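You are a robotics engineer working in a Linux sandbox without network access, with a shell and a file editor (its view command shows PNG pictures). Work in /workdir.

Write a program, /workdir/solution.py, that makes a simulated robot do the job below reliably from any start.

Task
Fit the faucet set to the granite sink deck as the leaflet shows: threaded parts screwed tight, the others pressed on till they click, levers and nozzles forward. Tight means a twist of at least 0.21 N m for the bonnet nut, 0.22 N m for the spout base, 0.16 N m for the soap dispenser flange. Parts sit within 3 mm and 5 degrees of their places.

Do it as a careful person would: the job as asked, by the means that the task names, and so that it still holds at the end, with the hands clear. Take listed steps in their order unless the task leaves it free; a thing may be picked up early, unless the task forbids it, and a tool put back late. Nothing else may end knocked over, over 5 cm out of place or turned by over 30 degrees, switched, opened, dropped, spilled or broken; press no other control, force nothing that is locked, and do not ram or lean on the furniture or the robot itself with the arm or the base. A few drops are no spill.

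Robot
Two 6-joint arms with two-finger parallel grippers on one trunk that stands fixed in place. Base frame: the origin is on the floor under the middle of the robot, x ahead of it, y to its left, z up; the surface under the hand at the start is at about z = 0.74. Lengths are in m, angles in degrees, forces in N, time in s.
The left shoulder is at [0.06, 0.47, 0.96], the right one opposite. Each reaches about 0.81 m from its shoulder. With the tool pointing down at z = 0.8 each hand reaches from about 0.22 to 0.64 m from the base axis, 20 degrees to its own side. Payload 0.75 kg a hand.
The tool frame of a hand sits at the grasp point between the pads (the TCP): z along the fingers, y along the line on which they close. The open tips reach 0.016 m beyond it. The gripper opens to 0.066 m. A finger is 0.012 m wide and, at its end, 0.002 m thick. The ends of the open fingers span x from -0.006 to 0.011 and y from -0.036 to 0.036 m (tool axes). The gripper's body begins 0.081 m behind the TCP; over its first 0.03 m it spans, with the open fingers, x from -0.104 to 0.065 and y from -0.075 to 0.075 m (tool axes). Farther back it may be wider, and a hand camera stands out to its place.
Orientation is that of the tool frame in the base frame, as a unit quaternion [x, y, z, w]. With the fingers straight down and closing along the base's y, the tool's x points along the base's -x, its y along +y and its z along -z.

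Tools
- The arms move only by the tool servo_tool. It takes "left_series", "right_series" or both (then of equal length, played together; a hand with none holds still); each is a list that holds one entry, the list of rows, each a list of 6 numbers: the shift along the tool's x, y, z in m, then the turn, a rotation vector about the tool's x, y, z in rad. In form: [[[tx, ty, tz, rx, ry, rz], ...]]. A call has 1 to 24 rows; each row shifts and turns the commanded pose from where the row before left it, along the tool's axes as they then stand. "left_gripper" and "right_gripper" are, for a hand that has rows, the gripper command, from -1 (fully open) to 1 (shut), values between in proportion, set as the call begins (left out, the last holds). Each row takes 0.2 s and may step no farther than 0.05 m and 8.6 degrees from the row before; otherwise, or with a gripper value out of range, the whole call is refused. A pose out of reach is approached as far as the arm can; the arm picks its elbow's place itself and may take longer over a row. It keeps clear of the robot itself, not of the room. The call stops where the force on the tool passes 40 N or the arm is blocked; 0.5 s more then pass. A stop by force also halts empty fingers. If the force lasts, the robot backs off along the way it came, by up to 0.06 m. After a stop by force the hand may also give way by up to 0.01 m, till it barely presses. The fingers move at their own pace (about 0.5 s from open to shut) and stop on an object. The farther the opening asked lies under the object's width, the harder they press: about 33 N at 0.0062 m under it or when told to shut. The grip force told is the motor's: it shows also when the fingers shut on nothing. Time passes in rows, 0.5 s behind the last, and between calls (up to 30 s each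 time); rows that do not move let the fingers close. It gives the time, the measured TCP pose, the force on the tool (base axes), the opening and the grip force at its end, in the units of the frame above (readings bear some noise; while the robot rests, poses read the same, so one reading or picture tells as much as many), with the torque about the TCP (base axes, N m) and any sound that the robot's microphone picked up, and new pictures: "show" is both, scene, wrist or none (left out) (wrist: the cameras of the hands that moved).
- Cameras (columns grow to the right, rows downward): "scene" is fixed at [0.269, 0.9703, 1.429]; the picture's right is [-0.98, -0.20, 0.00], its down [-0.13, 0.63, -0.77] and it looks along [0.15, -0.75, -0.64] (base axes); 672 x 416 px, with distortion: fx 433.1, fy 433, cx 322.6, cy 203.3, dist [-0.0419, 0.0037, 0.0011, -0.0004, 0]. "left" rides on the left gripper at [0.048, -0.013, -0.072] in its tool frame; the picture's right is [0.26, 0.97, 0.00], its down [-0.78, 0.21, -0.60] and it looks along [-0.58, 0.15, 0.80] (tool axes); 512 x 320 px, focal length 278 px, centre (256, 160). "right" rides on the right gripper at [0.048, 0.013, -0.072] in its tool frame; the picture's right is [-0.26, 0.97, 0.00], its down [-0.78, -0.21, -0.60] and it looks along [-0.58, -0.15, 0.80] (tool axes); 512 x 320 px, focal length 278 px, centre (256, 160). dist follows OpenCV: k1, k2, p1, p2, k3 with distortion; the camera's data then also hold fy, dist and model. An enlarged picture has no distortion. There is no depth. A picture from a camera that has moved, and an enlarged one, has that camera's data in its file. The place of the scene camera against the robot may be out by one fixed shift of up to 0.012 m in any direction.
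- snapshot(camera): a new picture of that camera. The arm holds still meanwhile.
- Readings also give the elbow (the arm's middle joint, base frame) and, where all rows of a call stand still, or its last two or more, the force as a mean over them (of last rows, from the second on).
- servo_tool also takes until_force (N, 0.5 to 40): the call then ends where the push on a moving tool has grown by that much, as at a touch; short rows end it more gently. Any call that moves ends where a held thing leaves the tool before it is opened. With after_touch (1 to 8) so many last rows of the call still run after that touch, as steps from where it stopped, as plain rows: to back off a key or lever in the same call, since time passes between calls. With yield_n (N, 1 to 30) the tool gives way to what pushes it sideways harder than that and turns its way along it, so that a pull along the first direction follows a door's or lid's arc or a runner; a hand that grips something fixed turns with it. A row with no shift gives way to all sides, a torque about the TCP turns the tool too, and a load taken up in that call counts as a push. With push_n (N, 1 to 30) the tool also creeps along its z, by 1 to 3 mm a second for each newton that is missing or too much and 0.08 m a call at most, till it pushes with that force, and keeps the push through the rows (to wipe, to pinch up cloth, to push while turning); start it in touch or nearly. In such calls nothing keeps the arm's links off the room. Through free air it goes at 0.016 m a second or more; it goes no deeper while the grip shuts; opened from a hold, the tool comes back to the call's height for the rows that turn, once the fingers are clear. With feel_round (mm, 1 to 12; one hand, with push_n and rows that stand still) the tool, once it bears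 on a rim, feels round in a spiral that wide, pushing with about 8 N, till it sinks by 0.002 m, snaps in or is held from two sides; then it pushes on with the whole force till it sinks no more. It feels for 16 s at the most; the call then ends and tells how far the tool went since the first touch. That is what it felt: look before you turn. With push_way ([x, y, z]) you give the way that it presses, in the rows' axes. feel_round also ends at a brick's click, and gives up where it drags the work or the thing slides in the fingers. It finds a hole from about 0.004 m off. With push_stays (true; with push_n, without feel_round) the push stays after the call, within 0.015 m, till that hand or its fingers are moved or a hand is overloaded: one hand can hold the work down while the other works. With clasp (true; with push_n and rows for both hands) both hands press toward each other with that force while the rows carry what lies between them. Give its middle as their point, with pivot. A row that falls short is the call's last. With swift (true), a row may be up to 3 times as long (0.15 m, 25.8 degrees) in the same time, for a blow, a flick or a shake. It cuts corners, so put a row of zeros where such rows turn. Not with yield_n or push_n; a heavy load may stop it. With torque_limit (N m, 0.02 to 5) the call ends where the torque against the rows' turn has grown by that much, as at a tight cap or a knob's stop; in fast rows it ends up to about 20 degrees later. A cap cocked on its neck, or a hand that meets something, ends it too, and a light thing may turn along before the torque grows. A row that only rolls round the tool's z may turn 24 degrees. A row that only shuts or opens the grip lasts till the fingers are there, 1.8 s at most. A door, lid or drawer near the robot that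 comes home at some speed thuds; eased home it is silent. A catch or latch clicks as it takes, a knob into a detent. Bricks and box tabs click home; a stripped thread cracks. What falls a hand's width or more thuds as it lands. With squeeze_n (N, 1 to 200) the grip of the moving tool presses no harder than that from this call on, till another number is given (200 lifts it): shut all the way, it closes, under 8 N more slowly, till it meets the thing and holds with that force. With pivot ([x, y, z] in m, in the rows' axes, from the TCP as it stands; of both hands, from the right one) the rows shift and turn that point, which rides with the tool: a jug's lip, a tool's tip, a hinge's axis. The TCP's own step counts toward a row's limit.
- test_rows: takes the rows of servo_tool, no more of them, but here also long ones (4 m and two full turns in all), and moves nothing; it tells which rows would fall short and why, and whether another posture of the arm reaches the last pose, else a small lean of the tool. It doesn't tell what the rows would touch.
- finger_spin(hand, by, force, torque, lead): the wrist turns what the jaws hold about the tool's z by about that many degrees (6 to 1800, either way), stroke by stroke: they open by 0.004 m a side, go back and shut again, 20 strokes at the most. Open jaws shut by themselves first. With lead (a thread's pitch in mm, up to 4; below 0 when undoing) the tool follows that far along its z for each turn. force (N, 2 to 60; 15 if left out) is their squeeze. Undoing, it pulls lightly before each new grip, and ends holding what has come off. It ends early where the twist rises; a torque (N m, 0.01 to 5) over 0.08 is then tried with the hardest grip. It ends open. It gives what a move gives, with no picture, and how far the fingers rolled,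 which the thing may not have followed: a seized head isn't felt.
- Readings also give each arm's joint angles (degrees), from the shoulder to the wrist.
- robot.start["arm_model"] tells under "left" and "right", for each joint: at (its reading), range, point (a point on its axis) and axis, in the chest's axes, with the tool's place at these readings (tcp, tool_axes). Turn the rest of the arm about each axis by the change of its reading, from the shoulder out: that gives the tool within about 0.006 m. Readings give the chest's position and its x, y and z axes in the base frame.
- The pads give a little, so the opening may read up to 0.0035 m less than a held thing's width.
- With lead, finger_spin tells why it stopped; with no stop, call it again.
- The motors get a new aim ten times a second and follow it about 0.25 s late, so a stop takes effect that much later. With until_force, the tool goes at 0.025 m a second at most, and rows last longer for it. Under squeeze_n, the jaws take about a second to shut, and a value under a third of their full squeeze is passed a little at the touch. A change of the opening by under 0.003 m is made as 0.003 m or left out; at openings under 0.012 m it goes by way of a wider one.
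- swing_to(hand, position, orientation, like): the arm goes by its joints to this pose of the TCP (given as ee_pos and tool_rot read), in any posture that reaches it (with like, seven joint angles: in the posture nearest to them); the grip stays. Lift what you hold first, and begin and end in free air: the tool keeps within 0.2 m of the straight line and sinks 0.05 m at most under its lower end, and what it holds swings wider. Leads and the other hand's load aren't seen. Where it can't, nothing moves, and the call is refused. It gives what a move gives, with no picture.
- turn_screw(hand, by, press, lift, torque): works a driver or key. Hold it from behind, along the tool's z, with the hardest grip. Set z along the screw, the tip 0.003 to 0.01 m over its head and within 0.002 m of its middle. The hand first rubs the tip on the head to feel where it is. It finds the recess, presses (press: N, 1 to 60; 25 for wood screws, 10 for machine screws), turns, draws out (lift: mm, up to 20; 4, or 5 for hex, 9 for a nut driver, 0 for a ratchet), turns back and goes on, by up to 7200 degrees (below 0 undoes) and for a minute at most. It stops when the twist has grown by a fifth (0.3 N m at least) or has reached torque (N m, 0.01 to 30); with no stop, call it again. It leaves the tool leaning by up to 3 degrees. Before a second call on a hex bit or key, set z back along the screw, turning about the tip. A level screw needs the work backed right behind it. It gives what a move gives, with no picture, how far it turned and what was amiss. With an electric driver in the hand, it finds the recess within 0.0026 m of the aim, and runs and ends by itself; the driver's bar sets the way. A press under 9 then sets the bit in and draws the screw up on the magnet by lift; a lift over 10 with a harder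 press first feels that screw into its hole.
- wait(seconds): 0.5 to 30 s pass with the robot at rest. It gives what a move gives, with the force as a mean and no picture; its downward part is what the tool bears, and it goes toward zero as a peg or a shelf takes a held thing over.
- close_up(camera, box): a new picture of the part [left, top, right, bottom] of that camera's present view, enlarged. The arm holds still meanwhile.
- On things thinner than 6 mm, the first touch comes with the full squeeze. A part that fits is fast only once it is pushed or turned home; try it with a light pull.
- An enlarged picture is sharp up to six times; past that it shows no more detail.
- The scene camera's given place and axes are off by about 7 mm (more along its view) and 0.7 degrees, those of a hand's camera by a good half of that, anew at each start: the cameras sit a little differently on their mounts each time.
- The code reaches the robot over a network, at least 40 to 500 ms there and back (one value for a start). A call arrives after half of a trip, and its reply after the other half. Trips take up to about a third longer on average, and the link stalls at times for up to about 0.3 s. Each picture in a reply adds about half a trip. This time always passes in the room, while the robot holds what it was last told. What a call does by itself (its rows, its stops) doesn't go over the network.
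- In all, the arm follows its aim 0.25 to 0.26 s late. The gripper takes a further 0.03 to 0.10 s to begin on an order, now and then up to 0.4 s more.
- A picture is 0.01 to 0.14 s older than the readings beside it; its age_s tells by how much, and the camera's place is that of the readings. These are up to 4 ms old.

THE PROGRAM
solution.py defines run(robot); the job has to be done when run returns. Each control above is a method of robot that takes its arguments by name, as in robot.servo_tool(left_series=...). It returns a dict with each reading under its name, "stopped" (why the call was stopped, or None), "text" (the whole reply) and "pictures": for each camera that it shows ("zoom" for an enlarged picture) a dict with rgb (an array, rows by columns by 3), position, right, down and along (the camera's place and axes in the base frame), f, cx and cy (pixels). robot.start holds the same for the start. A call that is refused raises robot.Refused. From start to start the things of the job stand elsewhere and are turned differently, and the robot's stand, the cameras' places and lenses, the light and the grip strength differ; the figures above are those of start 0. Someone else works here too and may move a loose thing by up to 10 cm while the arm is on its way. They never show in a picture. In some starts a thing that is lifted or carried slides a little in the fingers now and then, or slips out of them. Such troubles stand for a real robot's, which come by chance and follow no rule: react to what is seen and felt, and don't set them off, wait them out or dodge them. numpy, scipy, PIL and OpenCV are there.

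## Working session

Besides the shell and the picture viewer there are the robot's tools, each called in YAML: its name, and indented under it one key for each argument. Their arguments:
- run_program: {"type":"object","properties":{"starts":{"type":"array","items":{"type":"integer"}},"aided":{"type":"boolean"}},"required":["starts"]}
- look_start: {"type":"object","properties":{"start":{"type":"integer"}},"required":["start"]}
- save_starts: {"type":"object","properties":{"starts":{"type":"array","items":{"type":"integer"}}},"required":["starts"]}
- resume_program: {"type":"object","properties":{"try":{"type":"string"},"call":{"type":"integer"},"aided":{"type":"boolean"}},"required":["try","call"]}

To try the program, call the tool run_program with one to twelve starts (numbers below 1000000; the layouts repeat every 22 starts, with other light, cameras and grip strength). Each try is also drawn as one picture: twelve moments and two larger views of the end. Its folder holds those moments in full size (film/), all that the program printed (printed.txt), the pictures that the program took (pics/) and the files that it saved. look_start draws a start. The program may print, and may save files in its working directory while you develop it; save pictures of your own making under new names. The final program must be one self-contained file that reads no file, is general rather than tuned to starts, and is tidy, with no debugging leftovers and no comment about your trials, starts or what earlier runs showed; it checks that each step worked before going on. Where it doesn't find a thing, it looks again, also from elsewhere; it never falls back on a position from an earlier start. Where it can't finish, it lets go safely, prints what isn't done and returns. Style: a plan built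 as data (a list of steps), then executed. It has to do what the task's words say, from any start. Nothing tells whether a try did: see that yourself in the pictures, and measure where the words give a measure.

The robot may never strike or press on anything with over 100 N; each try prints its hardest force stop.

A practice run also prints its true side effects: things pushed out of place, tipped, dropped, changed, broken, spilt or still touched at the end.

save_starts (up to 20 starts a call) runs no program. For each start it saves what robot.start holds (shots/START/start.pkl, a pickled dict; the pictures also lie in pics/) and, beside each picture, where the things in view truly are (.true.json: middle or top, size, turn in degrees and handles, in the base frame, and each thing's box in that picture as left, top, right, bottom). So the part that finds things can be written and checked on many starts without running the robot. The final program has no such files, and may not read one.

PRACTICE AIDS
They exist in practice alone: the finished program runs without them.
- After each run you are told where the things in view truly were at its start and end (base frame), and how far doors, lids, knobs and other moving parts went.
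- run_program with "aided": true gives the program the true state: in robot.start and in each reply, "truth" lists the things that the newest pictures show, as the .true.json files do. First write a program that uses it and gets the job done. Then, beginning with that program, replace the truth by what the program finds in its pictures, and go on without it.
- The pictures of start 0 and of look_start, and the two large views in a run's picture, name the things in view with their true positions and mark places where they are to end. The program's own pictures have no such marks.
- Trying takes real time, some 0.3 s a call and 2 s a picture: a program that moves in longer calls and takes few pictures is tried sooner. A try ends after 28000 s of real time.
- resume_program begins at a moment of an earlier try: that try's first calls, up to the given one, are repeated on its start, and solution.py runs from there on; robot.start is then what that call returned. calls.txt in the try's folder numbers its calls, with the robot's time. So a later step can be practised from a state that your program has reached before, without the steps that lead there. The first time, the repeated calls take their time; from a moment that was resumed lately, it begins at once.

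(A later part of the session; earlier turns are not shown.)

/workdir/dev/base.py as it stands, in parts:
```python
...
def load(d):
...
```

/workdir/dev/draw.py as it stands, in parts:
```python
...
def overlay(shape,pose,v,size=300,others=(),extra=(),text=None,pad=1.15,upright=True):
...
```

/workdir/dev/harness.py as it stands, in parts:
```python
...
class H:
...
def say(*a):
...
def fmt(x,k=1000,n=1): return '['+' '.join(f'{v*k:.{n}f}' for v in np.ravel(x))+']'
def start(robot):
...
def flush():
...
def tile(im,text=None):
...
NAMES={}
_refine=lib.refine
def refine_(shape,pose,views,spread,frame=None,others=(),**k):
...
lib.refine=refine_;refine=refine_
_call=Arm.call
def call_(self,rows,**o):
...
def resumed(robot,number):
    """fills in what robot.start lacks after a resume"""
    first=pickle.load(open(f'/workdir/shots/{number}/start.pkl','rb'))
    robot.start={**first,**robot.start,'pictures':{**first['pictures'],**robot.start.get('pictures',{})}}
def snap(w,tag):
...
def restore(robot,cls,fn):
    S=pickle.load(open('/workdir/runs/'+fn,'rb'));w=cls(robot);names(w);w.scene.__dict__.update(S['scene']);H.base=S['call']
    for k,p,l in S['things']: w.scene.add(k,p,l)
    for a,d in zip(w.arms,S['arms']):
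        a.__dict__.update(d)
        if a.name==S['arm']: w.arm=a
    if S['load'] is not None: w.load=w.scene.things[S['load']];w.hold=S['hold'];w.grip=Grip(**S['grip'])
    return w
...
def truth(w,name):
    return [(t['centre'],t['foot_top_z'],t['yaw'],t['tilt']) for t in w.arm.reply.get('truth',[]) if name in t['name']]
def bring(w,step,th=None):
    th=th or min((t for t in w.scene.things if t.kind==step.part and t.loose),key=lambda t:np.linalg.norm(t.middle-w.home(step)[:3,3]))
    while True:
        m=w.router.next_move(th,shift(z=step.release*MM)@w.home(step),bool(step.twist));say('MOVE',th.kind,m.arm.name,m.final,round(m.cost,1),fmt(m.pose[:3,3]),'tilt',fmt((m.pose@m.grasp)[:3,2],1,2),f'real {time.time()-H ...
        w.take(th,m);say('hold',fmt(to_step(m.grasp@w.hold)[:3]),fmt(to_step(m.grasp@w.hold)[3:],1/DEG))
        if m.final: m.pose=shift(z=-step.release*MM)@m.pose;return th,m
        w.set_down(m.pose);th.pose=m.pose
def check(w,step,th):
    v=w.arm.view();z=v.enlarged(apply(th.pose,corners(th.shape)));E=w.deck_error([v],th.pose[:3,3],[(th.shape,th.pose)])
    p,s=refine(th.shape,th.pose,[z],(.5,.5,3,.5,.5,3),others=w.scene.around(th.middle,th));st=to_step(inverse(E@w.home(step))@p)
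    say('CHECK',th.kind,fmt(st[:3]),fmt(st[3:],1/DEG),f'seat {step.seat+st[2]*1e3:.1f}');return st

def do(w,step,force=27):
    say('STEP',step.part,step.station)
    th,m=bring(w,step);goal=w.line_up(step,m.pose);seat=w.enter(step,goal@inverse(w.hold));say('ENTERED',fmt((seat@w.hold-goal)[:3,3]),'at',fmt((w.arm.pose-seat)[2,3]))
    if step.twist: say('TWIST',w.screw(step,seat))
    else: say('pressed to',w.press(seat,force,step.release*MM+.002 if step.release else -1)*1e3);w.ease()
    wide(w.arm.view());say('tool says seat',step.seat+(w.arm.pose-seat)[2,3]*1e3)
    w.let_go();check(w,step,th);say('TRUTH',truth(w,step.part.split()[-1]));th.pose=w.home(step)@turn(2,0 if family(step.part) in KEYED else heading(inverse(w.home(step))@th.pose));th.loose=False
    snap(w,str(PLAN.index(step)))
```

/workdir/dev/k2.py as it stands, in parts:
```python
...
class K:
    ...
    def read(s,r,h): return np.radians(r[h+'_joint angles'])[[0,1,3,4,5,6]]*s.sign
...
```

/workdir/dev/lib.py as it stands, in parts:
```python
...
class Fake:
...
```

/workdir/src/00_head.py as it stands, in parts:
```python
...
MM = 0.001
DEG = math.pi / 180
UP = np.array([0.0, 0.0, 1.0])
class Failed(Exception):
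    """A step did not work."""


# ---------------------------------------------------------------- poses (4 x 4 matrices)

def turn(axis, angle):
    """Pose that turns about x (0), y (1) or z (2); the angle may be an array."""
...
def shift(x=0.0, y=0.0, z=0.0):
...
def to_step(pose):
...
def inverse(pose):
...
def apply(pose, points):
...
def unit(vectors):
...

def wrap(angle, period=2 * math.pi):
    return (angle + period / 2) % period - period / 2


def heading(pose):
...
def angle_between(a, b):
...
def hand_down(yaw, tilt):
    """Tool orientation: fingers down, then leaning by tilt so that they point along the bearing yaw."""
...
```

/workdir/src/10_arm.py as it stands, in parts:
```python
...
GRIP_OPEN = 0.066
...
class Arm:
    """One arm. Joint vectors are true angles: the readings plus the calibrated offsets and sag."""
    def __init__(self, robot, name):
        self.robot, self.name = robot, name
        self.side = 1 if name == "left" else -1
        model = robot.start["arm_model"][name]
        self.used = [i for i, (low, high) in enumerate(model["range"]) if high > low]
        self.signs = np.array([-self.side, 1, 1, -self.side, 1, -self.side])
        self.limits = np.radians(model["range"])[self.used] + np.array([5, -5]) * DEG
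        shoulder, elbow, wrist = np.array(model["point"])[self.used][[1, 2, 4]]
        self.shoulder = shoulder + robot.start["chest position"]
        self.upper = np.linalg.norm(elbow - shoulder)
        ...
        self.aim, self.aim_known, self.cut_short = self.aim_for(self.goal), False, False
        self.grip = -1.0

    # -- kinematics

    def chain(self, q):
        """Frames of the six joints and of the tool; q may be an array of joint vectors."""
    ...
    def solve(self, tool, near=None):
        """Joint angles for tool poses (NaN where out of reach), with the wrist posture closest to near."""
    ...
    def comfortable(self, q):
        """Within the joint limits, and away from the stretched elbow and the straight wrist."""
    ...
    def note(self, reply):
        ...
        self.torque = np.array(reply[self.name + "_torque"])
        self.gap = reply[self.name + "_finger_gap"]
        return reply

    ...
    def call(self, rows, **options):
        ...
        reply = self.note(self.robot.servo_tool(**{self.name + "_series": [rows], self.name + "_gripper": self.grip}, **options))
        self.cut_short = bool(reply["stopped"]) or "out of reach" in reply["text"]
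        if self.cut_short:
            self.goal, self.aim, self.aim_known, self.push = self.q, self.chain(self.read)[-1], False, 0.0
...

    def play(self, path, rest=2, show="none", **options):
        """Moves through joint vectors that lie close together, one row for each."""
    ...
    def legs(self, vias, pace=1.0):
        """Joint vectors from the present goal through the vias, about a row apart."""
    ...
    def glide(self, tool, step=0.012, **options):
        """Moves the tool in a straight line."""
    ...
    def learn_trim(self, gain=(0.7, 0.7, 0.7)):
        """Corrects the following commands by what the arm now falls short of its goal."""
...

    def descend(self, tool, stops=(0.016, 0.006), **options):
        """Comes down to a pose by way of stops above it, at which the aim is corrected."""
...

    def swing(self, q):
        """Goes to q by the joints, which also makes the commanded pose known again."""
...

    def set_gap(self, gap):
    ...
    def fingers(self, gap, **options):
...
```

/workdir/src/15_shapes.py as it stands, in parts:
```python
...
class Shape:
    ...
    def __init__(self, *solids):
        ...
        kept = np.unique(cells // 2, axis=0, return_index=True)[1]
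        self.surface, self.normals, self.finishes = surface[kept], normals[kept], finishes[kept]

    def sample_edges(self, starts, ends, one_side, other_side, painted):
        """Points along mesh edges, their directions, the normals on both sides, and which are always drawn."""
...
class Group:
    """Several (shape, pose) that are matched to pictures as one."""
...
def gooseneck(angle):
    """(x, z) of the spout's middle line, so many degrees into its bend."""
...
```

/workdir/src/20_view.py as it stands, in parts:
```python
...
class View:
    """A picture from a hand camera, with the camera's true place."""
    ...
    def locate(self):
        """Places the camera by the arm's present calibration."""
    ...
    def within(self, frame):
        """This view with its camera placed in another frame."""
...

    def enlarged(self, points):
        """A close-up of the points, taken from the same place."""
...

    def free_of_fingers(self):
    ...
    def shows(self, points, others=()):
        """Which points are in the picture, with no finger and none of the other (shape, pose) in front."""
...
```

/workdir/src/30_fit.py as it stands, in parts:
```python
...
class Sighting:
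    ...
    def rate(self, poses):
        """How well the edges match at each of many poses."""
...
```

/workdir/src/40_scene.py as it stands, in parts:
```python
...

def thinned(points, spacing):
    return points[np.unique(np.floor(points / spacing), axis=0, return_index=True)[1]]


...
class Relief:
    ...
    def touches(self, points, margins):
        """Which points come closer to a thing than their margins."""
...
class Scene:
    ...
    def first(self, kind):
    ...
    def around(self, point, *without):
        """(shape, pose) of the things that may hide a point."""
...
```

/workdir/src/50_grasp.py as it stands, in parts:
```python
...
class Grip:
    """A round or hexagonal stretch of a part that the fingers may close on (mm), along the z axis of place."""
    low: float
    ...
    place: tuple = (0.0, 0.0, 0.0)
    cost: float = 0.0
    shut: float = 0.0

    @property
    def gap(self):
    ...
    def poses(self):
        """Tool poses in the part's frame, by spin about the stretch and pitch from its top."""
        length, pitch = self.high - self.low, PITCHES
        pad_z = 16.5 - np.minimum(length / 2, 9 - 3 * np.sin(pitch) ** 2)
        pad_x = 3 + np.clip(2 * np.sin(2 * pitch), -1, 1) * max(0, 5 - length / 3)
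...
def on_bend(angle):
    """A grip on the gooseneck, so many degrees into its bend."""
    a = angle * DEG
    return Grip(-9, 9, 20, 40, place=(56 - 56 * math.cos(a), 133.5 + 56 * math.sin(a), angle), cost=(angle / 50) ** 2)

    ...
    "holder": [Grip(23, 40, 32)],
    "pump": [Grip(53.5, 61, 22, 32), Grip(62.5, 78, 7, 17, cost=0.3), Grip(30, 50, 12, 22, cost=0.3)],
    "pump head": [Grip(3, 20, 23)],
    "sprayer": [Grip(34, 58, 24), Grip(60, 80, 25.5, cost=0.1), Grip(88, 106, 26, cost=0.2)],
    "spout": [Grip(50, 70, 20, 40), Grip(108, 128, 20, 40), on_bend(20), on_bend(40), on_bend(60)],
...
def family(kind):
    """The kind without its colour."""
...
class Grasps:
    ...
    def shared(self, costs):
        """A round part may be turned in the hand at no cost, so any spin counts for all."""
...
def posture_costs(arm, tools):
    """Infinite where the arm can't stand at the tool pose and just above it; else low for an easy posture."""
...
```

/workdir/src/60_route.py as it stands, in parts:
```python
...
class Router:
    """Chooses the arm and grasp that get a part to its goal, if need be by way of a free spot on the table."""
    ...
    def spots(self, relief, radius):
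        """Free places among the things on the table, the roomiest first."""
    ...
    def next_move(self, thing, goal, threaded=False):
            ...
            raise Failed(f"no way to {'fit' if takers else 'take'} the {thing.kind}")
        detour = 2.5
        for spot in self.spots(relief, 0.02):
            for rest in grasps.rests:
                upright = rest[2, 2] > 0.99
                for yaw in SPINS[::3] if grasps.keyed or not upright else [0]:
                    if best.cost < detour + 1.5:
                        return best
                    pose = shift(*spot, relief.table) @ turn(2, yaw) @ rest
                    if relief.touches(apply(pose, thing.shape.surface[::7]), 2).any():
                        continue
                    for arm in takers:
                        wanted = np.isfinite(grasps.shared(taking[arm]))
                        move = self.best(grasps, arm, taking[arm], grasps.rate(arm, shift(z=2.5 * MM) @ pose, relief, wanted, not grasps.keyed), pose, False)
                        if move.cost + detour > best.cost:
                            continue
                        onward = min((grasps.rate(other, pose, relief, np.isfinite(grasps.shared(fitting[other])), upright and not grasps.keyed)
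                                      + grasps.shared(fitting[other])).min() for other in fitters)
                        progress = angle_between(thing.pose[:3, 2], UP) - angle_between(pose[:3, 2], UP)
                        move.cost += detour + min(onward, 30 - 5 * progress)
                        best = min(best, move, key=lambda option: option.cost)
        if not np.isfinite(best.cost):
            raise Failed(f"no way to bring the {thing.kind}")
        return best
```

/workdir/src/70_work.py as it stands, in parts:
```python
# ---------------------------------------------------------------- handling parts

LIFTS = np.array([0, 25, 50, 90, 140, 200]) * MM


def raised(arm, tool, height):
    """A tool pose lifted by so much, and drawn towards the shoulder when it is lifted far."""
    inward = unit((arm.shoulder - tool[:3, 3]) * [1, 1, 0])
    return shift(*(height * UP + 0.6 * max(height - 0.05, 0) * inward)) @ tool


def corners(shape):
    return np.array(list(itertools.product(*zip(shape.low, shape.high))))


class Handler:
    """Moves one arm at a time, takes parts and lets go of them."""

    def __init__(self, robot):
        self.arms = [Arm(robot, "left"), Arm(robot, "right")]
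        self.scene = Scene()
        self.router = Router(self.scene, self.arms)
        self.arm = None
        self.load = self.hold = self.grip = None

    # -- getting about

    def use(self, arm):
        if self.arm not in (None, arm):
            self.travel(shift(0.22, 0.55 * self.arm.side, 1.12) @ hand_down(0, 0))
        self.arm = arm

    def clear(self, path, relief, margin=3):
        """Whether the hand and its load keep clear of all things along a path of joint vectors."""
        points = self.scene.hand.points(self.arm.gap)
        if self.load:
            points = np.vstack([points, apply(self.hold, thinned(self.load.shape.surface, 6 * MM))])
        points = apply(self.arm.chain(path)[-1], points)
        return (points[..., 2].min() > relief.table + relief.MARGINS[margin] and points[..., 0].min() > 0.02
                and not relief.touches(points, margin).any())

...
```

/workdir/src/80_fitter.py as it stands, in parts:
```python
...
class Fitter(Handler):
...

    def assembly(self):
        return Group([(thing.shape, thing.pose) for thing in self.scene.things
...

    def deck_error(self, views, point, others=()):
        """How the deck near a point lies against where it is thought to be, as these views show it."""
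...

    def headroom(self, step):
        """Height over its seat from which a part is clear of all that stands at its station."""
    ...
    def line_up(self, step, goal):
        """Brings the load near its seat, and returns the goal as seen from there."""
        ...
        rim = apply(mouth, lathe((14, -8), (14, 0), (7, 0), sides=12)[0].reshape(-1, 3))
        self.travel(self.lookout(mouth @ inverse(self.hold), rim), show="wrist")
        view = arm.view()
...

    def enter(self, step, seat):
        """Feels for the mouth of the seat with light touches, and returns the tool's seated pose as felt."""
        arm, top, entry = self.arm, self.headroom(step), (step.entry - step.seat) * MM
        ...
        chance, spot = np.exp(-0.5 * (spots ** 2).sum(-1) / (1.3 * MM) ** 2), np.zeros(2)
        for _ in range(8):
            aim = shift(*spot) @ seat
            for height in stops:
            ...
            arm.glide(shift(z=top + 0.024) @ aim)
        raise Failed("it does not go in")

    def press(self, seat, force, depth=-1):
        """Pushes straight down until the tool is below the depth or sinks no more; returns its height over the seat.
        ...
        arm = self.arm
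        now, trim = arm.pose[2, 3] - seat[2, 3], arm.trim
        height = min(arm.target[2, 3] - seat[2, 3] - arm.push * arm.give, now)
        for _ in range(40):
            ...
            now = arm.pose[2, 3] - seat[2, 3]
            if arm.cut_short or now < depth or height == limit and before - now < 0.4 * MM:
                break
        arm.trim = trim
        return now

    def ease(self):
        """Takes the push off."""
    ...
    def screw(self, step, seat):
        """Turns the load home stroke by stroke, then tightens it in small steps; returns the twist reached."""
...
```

```bash
cd /workdir && python3 - <<'E'
s=open('src/00_head.py').read()
s=s.replace('''    """A step did not work."""
''','''    """A step did not work."""


class Lost(Failed):
    """A thing is not where it was last seen."""
''')
open('src/00_head.py','w').write(s)

s=open('src/10_arm.py').read()
s=s.replace('''        self.grip = -1.0

''','''        self.grip, self.clicks = -1.0, 0
        self.sample = View(self, robot.start["pictures"][name])

''',1)
s=s.replace('''        self.gap = reply[self.name + "_finger_gap"]
''','''        self.gap = reply[self.name + "_finger_gap"]
''')
s=s.replace('''        self.cut_short = bool(reply["stopped"]) or "out of reach" in reply["text"]
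''','''        sounds = reply.get("heard") or ""
        self.clicks += sounds.count("snap") + sounds.count("click") - sounds.count("pop")
        self.cut_short = bool(reply["stopped"]) or "out of reach" in reply["text"]
''')
a=s.index('    def descend(');b=s.index('    def swing(')
s=s[:a]+'''    def approach(self, tool, way, **options):
        """Comes up to a pose along a way, with stops at which the aim is corrected."""
        for distance in (0.016, 0.006):
            self.glide(shift(*-distance * way) @ tool, step=0.008)
            self.learn_trim()
        return self.glide(tool, step=0.004, **options)

'''+s[b:]
open('src/10_arm.py','w').write(s)

s=open('src/20_view.py').read()
s=s.replace('''    def enlarged(self, points):''','''    def with_gap(self, gap):
        """This view with the fingers at another opening."""
        changed = copy.copy(self)
        changed.gap = gap
        changed.locate()
        changed.clear = changed.free_of_fingers()
        return changed

    def enlarged(self, points):''')
open('src/20_view.py','w').write(s)

s=open('src/50_grasp.py').read()
s=s.replace('''    cost: float = 0.0
    shut: float = 0.0
''','''    cost: float = 0.0
    shut: float = 0.0
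    depth: float = 9.0
''')
s=s.replace("np.minimum(length / 2, 9 - 3 * np.sin(pitch) ** 2)","np.minimum(min(length / 2, self.depth), 9 - 3 * np.sin(pitch) ** 2)")
s=s.replace('''    a = angle * DEG
    return Grip(-9, 9, 20, 40, place=(56 - 56 * math.cos(a), 133.5 + 56 * math.sin(a), angle), cost=(angle / 50) ** 2)''','''    return Grip(-9, 9, 20, 40, place=(*gooseneck(angle), angle), cost=(angle / 50) ** 2)''')
s=s.replace('''"pump": [Grip(53.5, 61, 22, 32), ''','''"pump": [Grip(53.5, 61, 22, 32), Grip(52, 61, 22, 30, cost=1.5, depth=2.5), ''')
open('src/50_grasp.py','w').write(s)

open('src/70_work.py','w').write('''# ---------------------------------------------------------------- handling parts

LIFTS = np.array([0, 25, 50, 90, 140, 200]) * MM
FOUND = 0.25
PADS = shift(3 * MM, 0, 9 * MM)


def raised(arm, tool, height):
    """A tool pose lifted by so much, and drawn towards the shoulder when it is lifted far."""
    inward = unit((arm.shoulder - tool[:3, 3]) * [1, 1, 0])
    return shift(*(height * UP + 0.6 * max(height - 0.05, 0) * inward)) @ tool


def corners(shape):
    return np.array(list(itertools.product(*zip(shape.low, shape.high))))


class Handler:
    """Moves one arm at a time, takes parts and lets go of them."""

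    def __init__(self, robot):
        self.arms = [Arm(robot, "left"), Arm(robot, "right")]
        self.scene = Scene()
        self.router = Router(self.scene, self.arms)
        self.arm = None
        self.load = self.hold = self.grip = None

    # -- getting about

    def use(self, arm):
        if self.arm not in (None, arm):
            self.travel(shift(0.22, 0.55 * self.arm.side, 1.12) @ hand_down(0, 0))
        self.arm = arm

    def clear(self, path, relief, margin=3):
        """Whether the hand and its load keep clear of all things along a path of joint vectors."""
        points = self.scene.hand.points(self.arm.gap)
        if self.load:
            points = np.vstack([points, apply(self.hold, self.load.shape.sparse)])
        else:
            points = np.vstack([points, self.scene.hand.points((1 - self.arm.grip) / 2 * GRIP_OPEN)[:-len(self.scene.hand.body)]])
        points = apply(self.arm.chain(path)[-1], points)
        return (points[..., 2].min() > relief.table + relief.MARGINS[margin] and points[..., 0].min() > 0.02
                and not relief.touches(points, margin).any())

    def way_to(self, start, end, relief):
        """Via points that go up from the start, across and down to the end; None if there are none."""
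        arm = self.arm
        ups, downs = ([q] + [arm.solve(raised(arm, arm.chain(q)[-1], lift), q) for lift in LIFTS[1:]] for q in (start, end))
        for i, j in sorted(itertools.product(range(len(LIFTS)), repeat=2), key=sum):
            near = np.abs(ups[i] - downs[j]).max() < 15 * DEG
            if (all(arm.comfortable(q) for q in ups[1:i + 1] + downs[1:j + 1])
                    and self.clear(np.linspace(ups[i], downs[j], 30), relief, 2 if near else 3)):
                return ups[1:i + 1] + ups[i:i + 1] * (i > 0) + downs[j:j + 1] * (j > 0) + downs[j::-1]
        return None

    def travel(self, tool, **options):
        arm, relief = self.arm, self.scene.relief(self.load)
        end = arm.solve(tool)
        if np.isnan(end).any():
            raise Failed("out of reach")
        if not arm.aim_known:
            arm.swing(arm.goal)
        vias = self.way_to(arm.goal, end, relief)
        if vias is None:
            home = arm.solve(shift(0.3, 0.25 * arm.side, 1.1) @ hand_down(-0.5 * arm.side, 0.2))
            halves = self.way_to(arm.goal, home, relief), self.way_to(home, end, relief)
            if None in halves:
                raise Failed("no free way")
            vias = halves[0] + halves[1]
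        arm.trim = np.zeros(3)
        arm.play(arm.legs(vias), **options)
        self.feel_load()
        if arm.cut_short:
            raise Lost("the arm was stopped on its way")

    def standoff(self, tool):
        """The tool pose drawn back along the fingers until the hand is clear of all things."""
        relief = self.scene.relief()
        for distance in (0.025, 0.04, 0.06, 0.08, 0.11):
            back = tool @ shift(z=-distance)
            if self.clear(self.arm.solve(back, self.arm.solve(tool))[None], relief, 2):
                break
        return back

    # -- looking

    def lookout(self, tool, points, blockers=(), rises=(30, 50, 70, 100), margin=3):
        """A tool pose near the given one from which the camera sees the points past the fingers and the load."""
        arm, relief = self.arm, self.scene.relief(self.load)
        view = arm.sample.with_gap(arm.gap if self.load else (1 - arm.grip) / 2 * GRIP_OPEN)
        back = unit(tool[:3, 0] * [1, 1, 0])
        offsets = np.array(list(itertools.product(range(-45, 130, 15), range(-30, 35, 15), rises))) * MM
        offsets = offsets @ [back, np.cross(UP, back), UP]
        tools = shift(*offsets.T) @ tool
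        merits = np.array([view.within(view.tool @ inverse(moved)).shows(points).mean() for moved in tools])
        merits -= 4 * np.linalg.norm(offsets, axis=1)
        best, best_merit = None, -np.inf
        for moved, merit in zip(tools[np.argsort(-merits)], np.sort(merits)[::-1]):
            q = arm.solve(moved)
            if merit > best_merit and arm.comfortable(q) and self.clear(q[None], relief, margin):
                in_front = list(blockers) + ([(self.load.shape, moved @ self.hold)] if self.load else [])
                merit = view.within(view.tool @ inverse(moved)).shows(points, in_front).mean() - 4 * np.linalg.norm((moved - tool)[:3, 3])
                best, best_merit = (moved, merit) if merit > best_merit else (best, best_merit)
        if best is None:
            raise Failed("no place to look from")
        return best

    def look_at(self, thing, tool):
        """A view of the thing from near a tool pose."""
        points = apply(thing.pose, thing.shape.sparse)
        self.travel(self.lookout(tool, points[::len(points) // 60 + 1]), show="wrist")
        return self.arm.view()

    def sight(self, thing, view):
        """Corrects the pose of a resting thing."""
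        lean = 0.2 if thing.pose[2, 2] > 0.999 and thing.kind != "spout" else 1.5
        pose, score = locate(thing.shape, thing.pose, [view], (3.5, 3.5, 0.8, lean, lean, 5),
                             others=self.scene.around(thing.middle, thing))
        if score < FOUND:
            raise Lost(f"the {thing.kind} is not where it was")
        thing.pose = pose

    def measure_hold(self):
        """Finds how the load lies in the fingers."""
        arm, shape = self.arm, self.load.shape
        view = arm.view().enlarged(apply(arm.pose @ self.hold, corners(shape)))
        views = [view.within(view.tool)]
        kept, kept_score = locate(shape, self.hold, views, (1.2, 0.4, 1.2, 1, 1.5, 1), PADS)
        slid, slid_score = locate(shape, self.hold, views, (3.5, 0.4, 3.5, 1.5, 7, 2), PADS)
        self.hold = slid if slid_score > kept_score + 0.06 else kept
        if max(kept_score, slid_score) < FOUND:
            raise Failed(f"the {self.load.kind} lies badly in the fingers")

    def feel_load(self):
        if self.load and self.arm.gap < max(self.grip.width - 6, self.grip.shut - 0.5, 2) * MM - (self.grip.shut > 0) * 2 * MM:
            kind, self.load = self.load.kind, None
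            raise Lost(f"the {kind} is not in the fingers")

    # -- taking and letting go

    def take(self, thing, move):
        """Takes the thing and lifts it; returns False if it has shifted so far that the move has to be planned anew."""
        self.use(move.arm)
        arm, planned = self.arm, thing.pose @ move.grasp
        arm.set_gap(GRIP_OPEN)
        self.sight(thing, self.look_at(thing, planned))
        tool = thing.pose @ move.grasp
        if np.linalg.norm((tool - planned)[:3, 3]) > 5 * MM:
            return False
        arm.set_gap(move.grip.gap)
        self.travel(self.standoff(tool))
        arm.approach(tool, tool[:3, 2])
        if arm.cut_short or (arm.target - arm.pose)[:3, 3] @ tool[:3, 2] > 5 * MM:
            raise Lost(f"the fingers met something on their way to the {thing.kind}")
        self.load, self.hold, self.grip = thing, inverse(arm.pose) @ thing.pose, move.grip
        self.hold[1, 3] = inverse(move.grasp)[1, 3]
        arm.fingers(move.grip.shut * MM)
        self.feel_load()
        arm.glide(shift(z=0.048) @ tool, step=0.008, show="wrist")
        self.feel_load()
        self.measure_hold()
        return True

    def let_go(self):
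        arm = self.arm
        self.load.pose, self.load = arm.pose @ self.hold, None
        arm.fingers(self.grip.gap)
        if not arm.aim_known:
            arm.swing(arm.q)
        arm.glide(self.standoff(arm.target), step=0.008)

    def set_down(self, pose):
        thing, tool = self.load, pose @ inverse(self.hold)
        self.travel(shift(z=0.03) @ tool)
        self.arm.approach(shift(z=-MM) @ tool, -UP)
        self.let_go()
        thing.pose = shift(*((thing.pose - pose)[:3, 3] * [1, 1, 0])) @ pose
''')
s=open('src/15_shapes.py').read()
s=s.replace('''        self.surface, self.normals, self.finishes = surface[kept], normals[kept], finishes[kept]
''','''        self.surface, self.normals, self.finishes = surface[kept], normals[kept], finishes[kept]
        self.sparse = thinned(self.surface, 6 * MM)
''')
open('src/15_shapes.py','w').write(s)
s=open('src/40_scene.py').read()
a=s.index('def thinned');b=s.index('class Hand')
th=s[a:b];s=s[:a]+s[b:]
open('src/40_scene.py','w').write(s)
s=open('src/00_head.py').read()
s=s.replace("def wrap(",th+"def wrap(")
open('src/00_head.py','w').write(s)
E
```

```text
(no output)
```

```bash
cd /workdir && python3 - <<'E'
s=open('src/70_work.py').read()
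s=s.replace("max(self.grip.width - 6, self.grip.shut - 0.5, 2) * MM - (self.grip.shut > 0) * 2 * MM:","max(self.grip.width - 6, 2) * MM:")
open('src/70_work.py','w').write(s)

s=open('src/60_route.py').read()
a=s.index('        detour = 2.5')
s=s[:a]+'''        detour = 2.5
        for pose in self.stopovers(thing, goal, relief):
            if best.cost < detour + 1.5:
                break
            for arm in takers:
                wanted = np.isfinite(grasps.shared(taking[arm]))
                leaving = grasps.rate(arm, shift(z=2.5 * MM) @ pose, relief, wanted, not grasps.keyed)
                move = self.best(grasps, arm, taking[arm], leaving, pose, False)
                if move.cost + detour > best.cost:
                    continue
                onward = min((grasps.rate(other, pose, relief, np.isfinite(grasps.shared(fitting[other])), pose[2, 2] > 0.99 and not grasps.keyed)
                              + grasps.shared(fitting[other])).min() for other in fitters)
                progress = angle_between(thing.pose[:3, 2], UP) - angle_between(pose[:3, 2], UP)
                move.cost += detour + min(onward, 30 - 5 * progress)
                best = min(best, move, key=lambda option: option.cost)
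        if not np.isfinite(best.cost):
            raise Failed(f"no way to bring the {thing.kind}")
        return best

    def stopovers(self, thing, goal, relief):
        """Poses in which a part can be left and taken anew: on the table, or the sprayer in its holder, turned any way."""
        grasps = self.grasps(thing)
        if thing.kind == "sprayer" and goal is not None:
            yield from goal @ turn(2, SPINS[2:-1])
        for spot in self.spots(relief, 0.02):
            for rest in grasps.rests:
                for yaw in SPINS[::3] if grasps.keyed or abs(rest[2, 2]) < 0.99 else [0]:
                    pose = shift(*spot, relief.table) @ turn(2, yaw) @ rest
                    if not relief.touches(apply(pose, thing.shape.sparse), 2).any():
                        yield pose
'''
open('src/60_route.py','w').write(s)

s=open('src/80_fitter.py').read()
a=s.index('    def deck_error(');b=s.index('    def headroom(')
s=s[:a]+'''    def follow_deck(self, views, point, others=()):
        """Corrects the place of the deck and of all on it by views of a point's surroundings; returns the correction."""
        error, score = locate(self.assembly(), np.eye(4), views, (2, 2, 1.2, 0.15, 0.15, 0.4), shift(*point), others)
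        if score < FOUND:
            raise Lost("the deck is not where it was")
        deck = self.scene.first("deck")
        moved = shift(*apply(error, point[None])[0]) @ turn(2, heading(error)) @ shift(*-point)
        for thing in self.on_deck():
            thing.pose = moved @ thing.pose
        return moved

'''+s[b:]
s=s.replace('''        deck = self.scene.first("deck")
        moved =''','''        moved =''')
a=s.index('    def assembly(');b=s.index('    def follow_deck(')
s=s[:a]+'''    def on_deck(self):
        return [thing for thing in self.scene.things if not thing.loose and thing.kind not in ("tray", "stand")]

    def assembly(self):
        return Group([(thing.shape, thing.pose) for thing in self.on_deck()])

'''+s[b:]
a=s.index('        self.travel(self.lookout(mouth');b=s.index('    def enter(')
s=s[:a]+'''        self.travel(self.lookout(mouth @ inverse(self.hold), rim, rises=(20, 35, 50, 65), margin=1), show="wrist")
        view = arm.view()
        self.measure_hold()
        return self.follow_deck([view, view.enlarged(rim)], mouth[:3, 3], [(self.load.shape, view.tool @ self.hold)]) @ goal

'''+s[b:]
s=s.replace('''and returns the tool's seated pose as felt."""''','''and returns the tool's seated pose as felt, or None."""''')
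s=s.replace("for _ in range(8):\n            aim","for _ in range(5):\n            aim")
s=s.replace('''        raise Failed("it does not go in")
''','''        return None
''')
s=s.replace('''        now, trim = arm.pose[2, 3] - seat[2, 3], arm.trim
''','''        now, trim, clicks = arm.pose[2, 3] - seat[2, 3], arm.trim, arm.clicks
''')
s=s.replace('''            if arm.cut_short or now < depth or height''','''            if arm.cut_short or arm.clicks > clicks or now < depth or height''')
s=s.replace('''        arm.trim = trim
        return now
''','''        arm.trim = trim
        self.feel_load()
        return now
''')
s+='''
    def insert(self, step, goal):
        """Sets the load into the mouth of its seat, and returns the tool's seated pose."""
        for _ in range(3):
            goal = self.line_up(step, goal)
            seat = self.enter(step, goal @ inverse(self.hold))
            if seat is not None:
                return seat
        raise Failed(f"the {step.part} does not go in")

    def check(self, step, thing):
        """Looks at a part on its station, and returns its height over its seat and its turn from forward."""
        view = self.look_at(thing, self.arm.target)
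        self.follow_deck([view], thing.pose[:3, 3], [(thing.shape, thing.pose)])
        home = self.home(step)
        expected = home @ turn(2, heading(inverse(home) @ thing.pose))
        views, others = [view, view.enlarged(apply(expected, corners(thing.shape)))], self.scene.around(thing.middle, thing)
        thing.pose, score = locate(thing.shape, expected, views, (0.4, 0.4, 3, 0.7, 0.7, 4), expected, others)
        if score < FOUND:
            raise Lost(f"the {step.part} is not on its station")
        return (thing.pose - home)[2, 3], heading(inverse(home) @ thing.pose) if family(step.part) in KEYED else 0.0
'''
open('src/80_fitter.py','w').write(s)

s=open('dev/harness.py').read()
a=s.index('_refine=lib.refine');b=s.index('_call=Arm.call')
s=s[:a]+'''_locate=lib.locate
def locate_(shape,pose,views,spread,frame=None,others=(),**k):
    p,s=_locate(shape,pose,views,spread,frame,others,**k)
    if H.out and not getattr(H,'quiet',False):
        n=NAMES.get(id(shape),'deck+');c=shape.middle if frame is None or n!='deck+' else frame[:3,3];m=apply(p,c[None])[0]-apply(pose,c[None])[0]
        say(f'   fit {n} {spread[0]} score {s:.2f} moved {fmt(m)} turned {fmt(Rotation.from_matrix(p[:3,:3]@pose[:3,:3].T).as_rotvec(),1/DEG)} -> {fmt(p[:3,3])}')
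        if spread[0]==3.5 and spread[1]<1 and s<getattr(H,'last',0)+.06: return p,s
        H.last=s
        try: tile(overlay(shape,p,views[-1],size=240,others=others,text=f'{H.base+H.robot.n} {n} {s:.2f}'))
        except Exception as e: say('overlay',e)
    return p,s
lib.locate=locate_;locate=locate_
'''+s[b:]
s=s.replace('''    robot.start={**first,**robot.start,'pictures':{**first['pictures'],**robot.start.get('pictures',{})}}''','''    H.first=first;robot.start={**first,**robot.start,'pictures':first['pictures']}''')
s=s.replace('''        a.__dict__.update(d)
''','''        a.__dict__.update(d);a.sample=Arm(Fake(H.first),a.name).sample;a.sample.arm=a
''')
a=s.index('def bring(')
s=s[:a]+'''def bring(w,step,th=None):
    th=th or min((t for t in w.scene.things if t.kind==step.part and t.loose),key=lambda t:np.linalg.norm(t.middle-w.home(step)[:3,3]))
    while True:
        m=w.router.next_move(th,shift(z=step.release*MM)@w.home(step),bool(step.twist));say('MOVE',th.kind,m.arm.name,m.final,round(m.cost,1),m.grip.low,fmt(m.pose[:3,3]),'tilt',fmt((th.pose@m.grasp)[:3,2],1,2),fmt((m.pose@m.grasp)[:3,2],1,2),f'real {time.time()-H.t0:.0f}')
        if not w.take(th,m): continue
        say('hold',fmt(to_step(m.grasp@w.hold)[:3]),fmt(to_step(m.grasp@w.hold)[3:],1/DEG))
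        if m.final: m.pose=shift(z=-step.release*MM)@m.pose;return th,m
        if m.pose[2,3]>w.scene.table+.05:
            seat=w.insert(step,m.pose);w.press(seat,4);w.ease();w.let_go()
        else: w.set_down(m.pose)

def do(w,step,force=33):
    say('STEP',step.part,step.station)
    th,m=bring(w,step);seat=w.insert(step,m.pose);say('ENTERED at',fmt((w.arm.pose-seat)[2,3]))
    if step.twist: say('TWIST',w.screw(step,seat))
    else: say('pressed to',w.press(seat,force,step.release*MM+.002 if step.release else -.012)*1e3);w.ease()
    say('tool says seat',step.seat+(w.arm.pose-seat)[2,3]*1e3)
    w.let_go();w.arm.set_gap(GRIP_OPEN)
    try: h,y=w.check(step,th);say(f'CHECK seat {step.seat+h*1e3:.1f} yaw {y/DEG:.1f}')
    except Failed as e: say('CHECK failed',e)
    say('TRUTH',truth(w,step.part.split()[-1]));th.pose=w.home(step)@turn(2,0 if family(step.part) in KEYED else heading(inverse(w.home(step))@th.pose));th.loose=False
    snap(w,str(PLAN.index(step)))
'''
open('dev/harness.py','w').write(s)
E
cat > solution.py <<'E'
import sys; sys.path.insert(0,'/workdir/dev')
from harness import *
def run(robot):
    resumed(robot,1);robot=start(robot);w=restore(robot,Fitter,'022_start1/snap_10.pkl');sc=w.scene
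    try:
        for step in PLAN[11:20]: do(w,step)
    except Failed as e: say('FAILED',e)
    finally: flush()
E
cat > tmp/p1.py <<'E'
import sys;sys.path.insert(0,'dev')
from harness import *
class R: pass
r=R();r.start=pickle.load(open('shots/1/start.pkl','rb'));resumed(r,1);w=restore(r,Fitter,'022_start1/snap_10.pkl')
for step in PLAN[11:]:
    th=[t for t in w.scene.things if t.kind==step.part and t.loose][0]
    for _ in range(4):
        t=time.time()
        try: m=w.router.next_move(th,w.home(step),bool(step.twist))
        except Failed as e: print(e);break
        w.arm=m.arm;m.arm.set_gap(.066);P=apply(th.pose,th.shape.sparse);t1=time.time();T=w.lookout(th.pose@m.grasp,P[::len(P)//60+1])
        print(th.kind,m.arm.name,m.final,round(m.cost,1),m.grip.low,m.grip.depth,fmt(m.pose[:3,3]),'tilt',fmt((th.pose@m.grasp)[:3,2],1,2),fmt((m.pose@m.grasp)[:3,2],1,2),round(t1-t,1),fmt((T-th.pose@m.grasp)[:3,3]),round(time.time()-t1,1))
        th.pose=m.pose
        if m.final: break
    th.pose=w.home(step);th.loose=False
E
python3 tmp/p1.py
```

```text
red button right False 3.8 10 9.0 [438.0 -2.0 736.2] tilt [0.08 0.33 -0.94] [0.06 0.34 -0.94] 0.5 [0.0 0.0 30.0] 0.1
red button left True 0.6 10 9.0 [621.7 231.8 863.2] tilt [0.06 -0.34 -0.94] [0.29 -0.18 -0.94] 0.2 [0.0 0.0 30.0] 0.1
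cap left True 1.5 2.5 9.0 [623.2 311.8 824.2] tilt [0.22 0.26 -0.94] [0.26 -0.22 -0.94] 0.2 [-9.6 -11.5 30.0] 0.1
cover left True 3.8 27 9.0 [623.2 311.8 802.2] tilt [0.46 0.15 -0.88] [0.87 -0.02 -0.50] 0.3 [0.0 0.0 50.0] 0.1
flange right True 1.8 9 9.0 [615.6 -88.2 802.2] tilt [0.53 -0.36 -0.77] [0.33 0.55 -0.77] 0.3 [-12.4 8.4 30.0] 0.1
holder right True 2.1 23 9.0 [617.1 -8.2 788.2] tilt [0.76 -0.07 -0.64] [0.72 0.25 -0.64] 0.3 [-29.9 2.8 30.0] 0.1
no way to take the pump
pump head left False 4.0 3 9.0 [394.9 64.9 736.2] tilt [0.02 -0.17 -0.98] [-0.06 -0.16 -0.98] 1.9 [0.0 0.0 50.0] 0.1
pump head right True 0.9 3 9.0 [615.6 -88.2 840.2] tilt [0.00 0.50 -0.87] [0.44 0.24 -0.87] 0.2 [-15.0 -45.0 30.0] 0.1
sprayer left False 33.0 34 9.0 [435.0 127.9 748.6] tilt [0.16 -0.10 -0.98] [0.09 -0.17 -0.98] 5.1 [-13.2 7.1 30.0] 0.1
sprayer left False 32.9 34 9.0 [435.0 127.9 748.6] tilt [0.09 -0.17 -0.98] [0.09 -0.17 -0.98] 4.2 [-7.5 13.0 30.0] 0.1
sprayer left False 32.9 34 9.0 [435.0 127.9 748.6] tilt [0.09 -0.17 -0.98] [0.09 -0.17 -0.98] 4.0 [-7.5 13.0 30.0] 0.1
sprayer left False 32.9 34 9.0 [435.0 127.9 748.6] tilt [0.09 -0.17 -0.98] [0.09 -0.17 -0.98] 3.8 [-7.5 13.0 30.0] 0.1
spout left True 2.3 -9 9.0 [620.2 151.8 815.2] tilt [0.63 0.01 -0.77] [0.64 -0.01 -0.77] 1.8 [-119.8 -30.7 30.0] 0.1
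```

```bash
cd /workdir && cat > tmp/p2.py <<'E'
import sys;sys.path.insert(0,'dev')
from harness import *
class R: pass
r=R();r.start=pickle.load(open('shots/1/start.pkl','rb'));resumed(r,1);w=restore(r,Fitter,'022_start1/snap_10.pkl');sc=w.scene
a=w.arms[1];print(a.upper,a.fore,a.hand,a.crank/DEG,a.shoulder)
th=sc.first('pump');g=w.router.grasps(th);rel=sc.relief(th)
for t in range(20,60,5):
    T=shift(*th.middle)@hand_down(14*DEG,t*DEG)@shift(0,0,-.014);q=a.solve(T);print(t,np.round((q[2]-a.crank)/DEG,1),posture_costs(a,T[None]))
for i,gr in enumerate(g.grips):
    T=th.pose@g.poses[i];ok=np.isfinite(g.costs[i])&(-T[...,2,2]>.47);pc=np.full(ok.shape,np.inf);pc[ok]=posture_costs(a,T[ok]);ok2=np.isfinite(pc)
    low=apply(T[ok2],sc.hand.points(gr.gap))[...,2].min(-1)-sc.table
    print(gr,ok.sum(),ok2.sum(),low.max()*1e3 if len(low) else None)
for s in PLAN[11:18]:
    t=[t for t in sc.things if t.kind==s.part and t.loose][0];t.pose=w.home(s);t.loose=False
th=sc.first('sprayer');g=w.router.grasps(th);rel=sc.relief(th);goal=w.home(PLAN[18])
for a in w.arms:
    print(a.name,'take',[np.isfinite(c).sum() for c in g.rate(a,th.pose,rel)])
    for y in range(0,360,30):
        c=g.rate(a,goal@turn(2,y*DEG),rel);print(y,[(int(np.isfinite(x).sum()),int(PITCHES[np.isfinite(x).any(0)].max()/DEG+.5) if np.isfinite(x).any() else None) for x in c],end='; ')
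    print()
c=g.rate(w.arms[0],th.pose,rel);print([(k,round(SPINS[s]/DEG),round(PITCHES[p]/DEG)) for k,s,p in np.argwhere(np.isfinite(c)) if abs(PITCHES[p])<70*DEG])
E
python3 tmp/p2.py
```

```text
0.3058331244322629 0.29995069594851753 0.19971154197992663 11.240240149954351 [ 0.06   -0.47    0.9602]
20 nan [inf]
25 7.8 [inf]
30 27.6 [inf]
35 37.7 [0.5864]
40 45.1 [1.1293]
45 50.8 [inf]
50 55.4 [inf]
55 58.8 [inf]
Grip(low=53.5, high=61, width=22, opening=32, sides=0, place=(0.0, 0.0, 0.0), cost=0.0, shut=0.0, depth=9.0) 268 12 -4.168218724201145
Grip(low=52, high=61, width=22, opening=30, sides=0, place=(0.0, 0.0, 0.0), cost=1.5, shut=0.0, depth=2.5) 268 13 -2.717809022635853
Grip(low=62.5, high=78, width=7, opening=17, sides=0, place=(0.0, 0.0, 0.0), cost=0.3, shut=0.0, depth=9.0) 161 4 0.21830041396797562
Grip(low=30, high=50, width=12, opening=22, sides=0, place=(0.0, 0.0, 0.0), cost=0.3, shut=0.0, depth=9.0) 157 10 -5.652113314232876
left take [np.int64(21), np.int64(0), np.int64(0)]
0 [(0, None), (0, None), (1, 60)]; 30 [(0, None), (0, None), (0, None)]; 60 [(0, None), (0, None), (0, None)]; 90 [(0, None), (2, 50), (2, 60)]; 120 [(1, 50), (10, 60), (10, 60)]; 150 [(4, 60), (12, 60), (15, 60)]; 180 [(4, 60), (9, 60), (6, 60)]; 210 [(0, None), (0, None), (0, None)]; 240 [(0, None), (0, None), (0, None)]; 270 [(1, 60), (0, None), (0, None)]; 300 [(0, None), (1, 50), (5, 60)]; 330 [(1, 50), (3, 60), (5, 60)]; 
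right take [np.int64(0), np.int64(0), np.int64(0)]
0 [(1, -59), (0, None), (0, None)]; 30 [(3, 50), (3, 60), (7, 60)]; 60 [(1, -59), (3, 50), (6, 60)]; 90 [(2, -49), (0, None), (0, None)]; 120 [(0, None), (0, None), (0, None)]; 150 [(1, -59), (3, 60), (0, None)]; 180 [(7, 60), (11, 60), (7, 60)]; 210 [(8, 60), (19, 60), (15, 60)]; 240 [(3, 50), (13, 60), (11, 60)]; 270 [(0, None), (7, 50), (3, 60)]; 300 [(2, 60), (0, None), (0, None)]; 330 [(1, -59), (0, None), (0, None)]; 
[]
```

```bash
cd /workdir && python3 - <<'E'
s=open('src/50_grasp.py').read()
s=s.replace('''Grip(52, 61, 22, 30, cost=1.5, depth=2.5), Grip(62.5, 78, 7, 17, cost=0.3),''','''Grip(63, 78, 7, 17, cost=0.3, depth=5),''')
s=s.replace('''Grip(88, 106, 26, cost=0.2)],''','''Grip(88, 106, 28, cost=0.2),
                Grip(19, 31, 28, place=(0, 96, 97), cost=0.5)],''')
open('src/50_grasp.py','w').write(s)
E
cat > tmp/p3.py <<'E'
import sys;sys.path.insert(0,'dev')
from harness import *
class R: pass
r=R();r.start=pickle.load(open('shots/1/start.pkl','rb'));w=Fitter(r);sc=w.scene
order=list(range(20))
if len(sys.argv)>1: order=[*range(16),18,16,17,19]
print(' '*22+' '.join(f'{PLAN[i].part[-6:]:>9}' for i in order[6:]))
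for n in range(20):
    D=[t for f in glob.glob(f'shots/{n}/pics/*.true.json') for t in (lambda j:j if isinstance(j,list) else j['things'])(json.load(open(f))) if 'deck' in t['name']][0]
    P=shift(*D['centre'][:2],.808)@turn(2,(D['yaw']-90)*DEG);sc.things=[];sc.table=.74;sc.add('deck',P)
    for k,y in STATIONS.items(): sc.add(k,P@shift(0,y*MM))
    yy,ss=np.meshgrid(np.arange(-.22,.22,.01),np.arange(0,.3,.01));sc.clutter=np.c_[P[0,3]+.11+.5*ss.ravel(),P[1,3]+yy.ravel(),.74+.87*ss.ravel()]
    row=[]
    for i in order:
        s=PLAN[i];th=sc.add(s.part,w.home(s))
        if i>=6:
            g=w.router.grasps(th);rel=sc.relief(th);C=[g.rate(a,th.pose,rel,any_spin=not g.keyed) for a in w.arms]
            row.append('/'.join(f'{min(c.min(),9.9):.1f}'+(str(np.unravel_index(c.argmin(),c.shape)[0]) if len(g.grips)>2 else ' ') if np.isfinite(c.min()) else ' -  ' for c in C))
    print(f'{n:2d} {D["centre"][0]:.2f} {D["centre"][1]:5.2f} {D["yaw"]:4.0f}    ',' '.join(row),flush=True)
E
python3 tmp/p3.py > tmp/o1.txt & python3 tmp/p3.py x > tmp/o2.txt; wait; cat tmp/o1.txt; cut -c1-22,122- tmp/o2.txt
```

```text
                         tcheon    tcheon     lever     lever    button    button       cap     cover    flange    holder      pump    p head    prayer     spout
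 0 0.61  0.18   91     0.3 / -   0.8 / -   0.2 / -   0.6 /2.9  0.4 / -   0.8 /3.0  6.0 /1.3   -  /1.3  0.1 / -   0.1 / -   0.41/ -   0.1 / -   0.10/ -   0.51/ -  
 1 0.63  0.11  -91     0.8 / -   0.3 / -   0.6 / -   0.2 / -   0.8 / -   0.4 / -   0.5 / -   0.4 / -    -  /0.5   -  /1.1   -  /0.81  -  /0.5  2.03/1.62 0.81/ -  
 2 0.55  0.01  -90     1.1 /0.4  0.2 / -   0.8 /0.3  0.2 / -   1.1 /0.6  0.4 /3.3  0.4 / -   0.4 / -    -  /0.1   -  /0.2   -  /0.41  -  /0.1  3.43/0.20 0.81/1.20
 3 0.54  0.18  -83     0.2 / -   0.3 / -   0.1 / -   0.1 / -   0.3 / -   0.3 / -   0.5 / -   0.5 / -   0.6 /0.5  0.4 /1.1  0.91/0.81 0.8 /0.5  0.50/1.72 0.32/ -  
 4 0.56  0.17  -90     0.3 / -   0.2 / -   0.2 / -   0.1 / -   0.4 /8.1  0.3 / -   0.5 / -   0.4 / -   0.7 /0.4  0.5 /0.9  1.01/0.61 1.0 /0.3  0.50/1.72 0.32/ -  
 5 0.51  0.01  -90     0.6 /0.4  0.2 / -   0.4 /0.2  0.1 /2.2  0.7 /0.4  0.3 /1.9  0.5 / -   0.5 / -    -  /0.1   -  /0.1   -  /0.41  -  /0.1  2.23/0.10 0.81/0.91
 6 0.51  0.01  -90     0.6 /0.4  0.2 / -   0.4 /0.2  0.1 /2.2  0.7 /0.4  0.3 /1.9  0.5 / -   0.5 / -    -  /0.1   -  /0.1   -  /0.41  -  /0.1  2.23/0.10 0.81/0.91
 7 0.60 -0.07  -92      -  /0.4  0.7 / -    -  /0.3  0.6 /2.0   -  /0.5  0.7 /1.9  0.6 / -   0.6 / -    -  /0.1   -  /0.1   -  /0.41  -  /0.1   -  /0.20 5.31/1.10
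 8 0.56  0.05  -90     0.7 /0.7  0.2 / -   0.5 /0.6  0.1 / -   0.7 /0.8  0.3 / -   0.4 / -   0.4 / -    -  /0.1   -  /0.3   -  /0.41  -  /0.1  2.23/0.40 0.81/6.03
 9 0.60  0.07  -90     0.9 /1.3  0.3 / -   0.7 /1.3  0.2 / -   1.0 /1.5  0.4 / -   0.4 / -   0.5 / -    -  /0.3   -  /0.6   -  /0.61  -  /0.3  2.63/0.82 0.81/ -  
10 0.58  0.10  -89     0.5 /2.2  0.2 / -   0.4 /1.8  0.1 / -   0.6 /1.9  0.3 / -   0.4 / -   0.4 / -    -  /0.3   -  /0.6   -  /0.61  -  /0.3  1.72/1.12 0.81/ -  
11 0.50  0.21  -92     0.3 / -   0.3 / -   0.1 / -   0.1 / -   0.2 /8.3  0.3 / -   0.5 / -   0.5 / -   0.3 /0.3  0.2 /0.7  0.51/0.61 0.2 /0.3  0.10/2.03 0.22/ -  
12 0.56 -0.09  -90      -  /0.2  0.4 /1.2   -  /0.2  0.3 /0.9   -  /0.4  0.6 /1.1  0.5 / -   0.5 / -    -  /0.1   -  /0.1   -  /0.41  -  /0.1   -  /0.10 1.31/0.81
13 0.61  0.09  -88     0.8 /8.0  0.2 / -   0.6 /2.4  0.2 / -   0.8 /2.2  0.4 / -   0.4 / -   0.4 / -    -  /0.4   -  /0.7   -  /0.61  -  /0.4  2.43/1.22 0.81/ -  
14 0.53  0.04  -92     0.5 /0.4  0.2 / -   0.4 /0.4  0.1 / -   0.6 /0.6  0.3 / -   0.5 / -   0.4 / -    -  /0.1   -  /0.1   -  /0.41  -  /0.1  1.93/0.20 0.81/1.20
15 0.56  0.06  -90     0.6 /0.7  0.2 / -   0.5 /0.6  0.1 / -   0.7 /0.8  0.3 / -   0.4 / -   0.4 / -    -  /0.1   -  /0.3   -  /0.41  -  /0.1  1.93/0.40 0.81/6.41
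16 0.49  0.02  -89     0.5 /0.3  0.2 / -   0.3 /0.2  0.1 /1.7  0.6 /0.4  0.3 /1.7  0.5 / -   0.5 / -    -  /0.1   -  /0.1   -  /0.41  -  /0.1  2.13/0.10 0.60/0.81
17 0.51  0.07  -90     0.4 /0.5  0.2 / -   0.2 /0.5  0.1 / -   0.4 /0.7  0.3 / -   0.5 / -   0.4 / -   2.5 /0.1  2.2 /0.2  2.21/0.41  -  /0.1  1.42/0.30 0.52/1.40
18 0.56  0.01  -90     1.1 /0.5  0.2 / -   0.7 /0.4  0.1 / -   0.9 /0.7  0.4 / -   0.4 / -   0.4 / -    -  /0.1   -  /0.2   -  /0.41  -  /0.1  3.13/0.20 0.81/1.31
19 0.59 -0.04  -94      -  /0.4  0.4 / -   2.3 /0.3  0.4 /2.7  2.2 /0.5  0.7 /2.7  0.6 / -   0.6 / -    -  /0.1   -  /0.1   -  /0.41  -  /0.1   -  /0.20 1.31/1.10
                          prayer      pump    p head     spout
 0 0.61  0.18   91      0.10/ -   0.41/ -   0.1 / -   0.51/ -  
 1 0.63  0.11  -91      2.03/1.62  -  /0.81  -  /0.5  0.81/ -  
 2 0.55  0.01  -90      3.43/0.20  -  /0.41  -  /0.1  0.81/1.20
 3 0.54  0.18  -83      0.50/1.72 1.91/0.81 1.6 /0.5  0.32/ -  
 4 0.56  0.17  -90      0.50/1.50 1.91/0.61 1.5 /0.3  0.32/ -  
 5 0.51  0.01  -90      2.23/0.10  -  /0.41  -  /0.1  0.81/0.91
 6 0.51  0.01  -90      2.23/0.10  -  /0.41  -  /0.1  0.81/0.91
 7 0.60 -0.07  -92       -  /0.20  -  /0.41  -  /0.1  5.31/1.10
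 8 0.56  0.05  -90      2.23/0.40  -  /0.41  -  /0.1  0.81/6.03
 9 0.60  0.07  -90      2.63/0.82  -  /0.61  -  /0.3  0.81/ -  
10 0.58  0.10  -89      1.72/1.12  -  /0.61  -  /0.3  0.81/ -  
11 0.50  0.21  -92      0.10/1.70 0.81/0.61 0.4 /0.3  0.22/ -  
12 0.56 -0.09  -90       -  /0.10  -  /0.41  -  /0.1  1.31/0.81
13 0.61  0.09  -88      2.43/1.22  -  /0.61  -  /0.4  0.81/ -  
14 0.53  0.04  -92      1.93/0.20  -  /0.41  -  /0.1  0.81/1.20
15 0.56  0.06  -90      1.93/0.40  -  /0.41  -  /0.1  0.81/6.41
16 0.49  0.02  -89      2.13/0.10  -  /0.41  -  /0.1  0.60/0.81
17 0.51  0.07  -90      1.42/0.30  -  /0.41  -  /0.1  0.52/1.40
18 0.56  0.01  -90      3.13/0.20  -  /0.41  -  /0.1  0.81/1.31
19 0.59 -0.04  -94       -  /0.20  -  /0.41  -  /0.1  1.31/1.10
```

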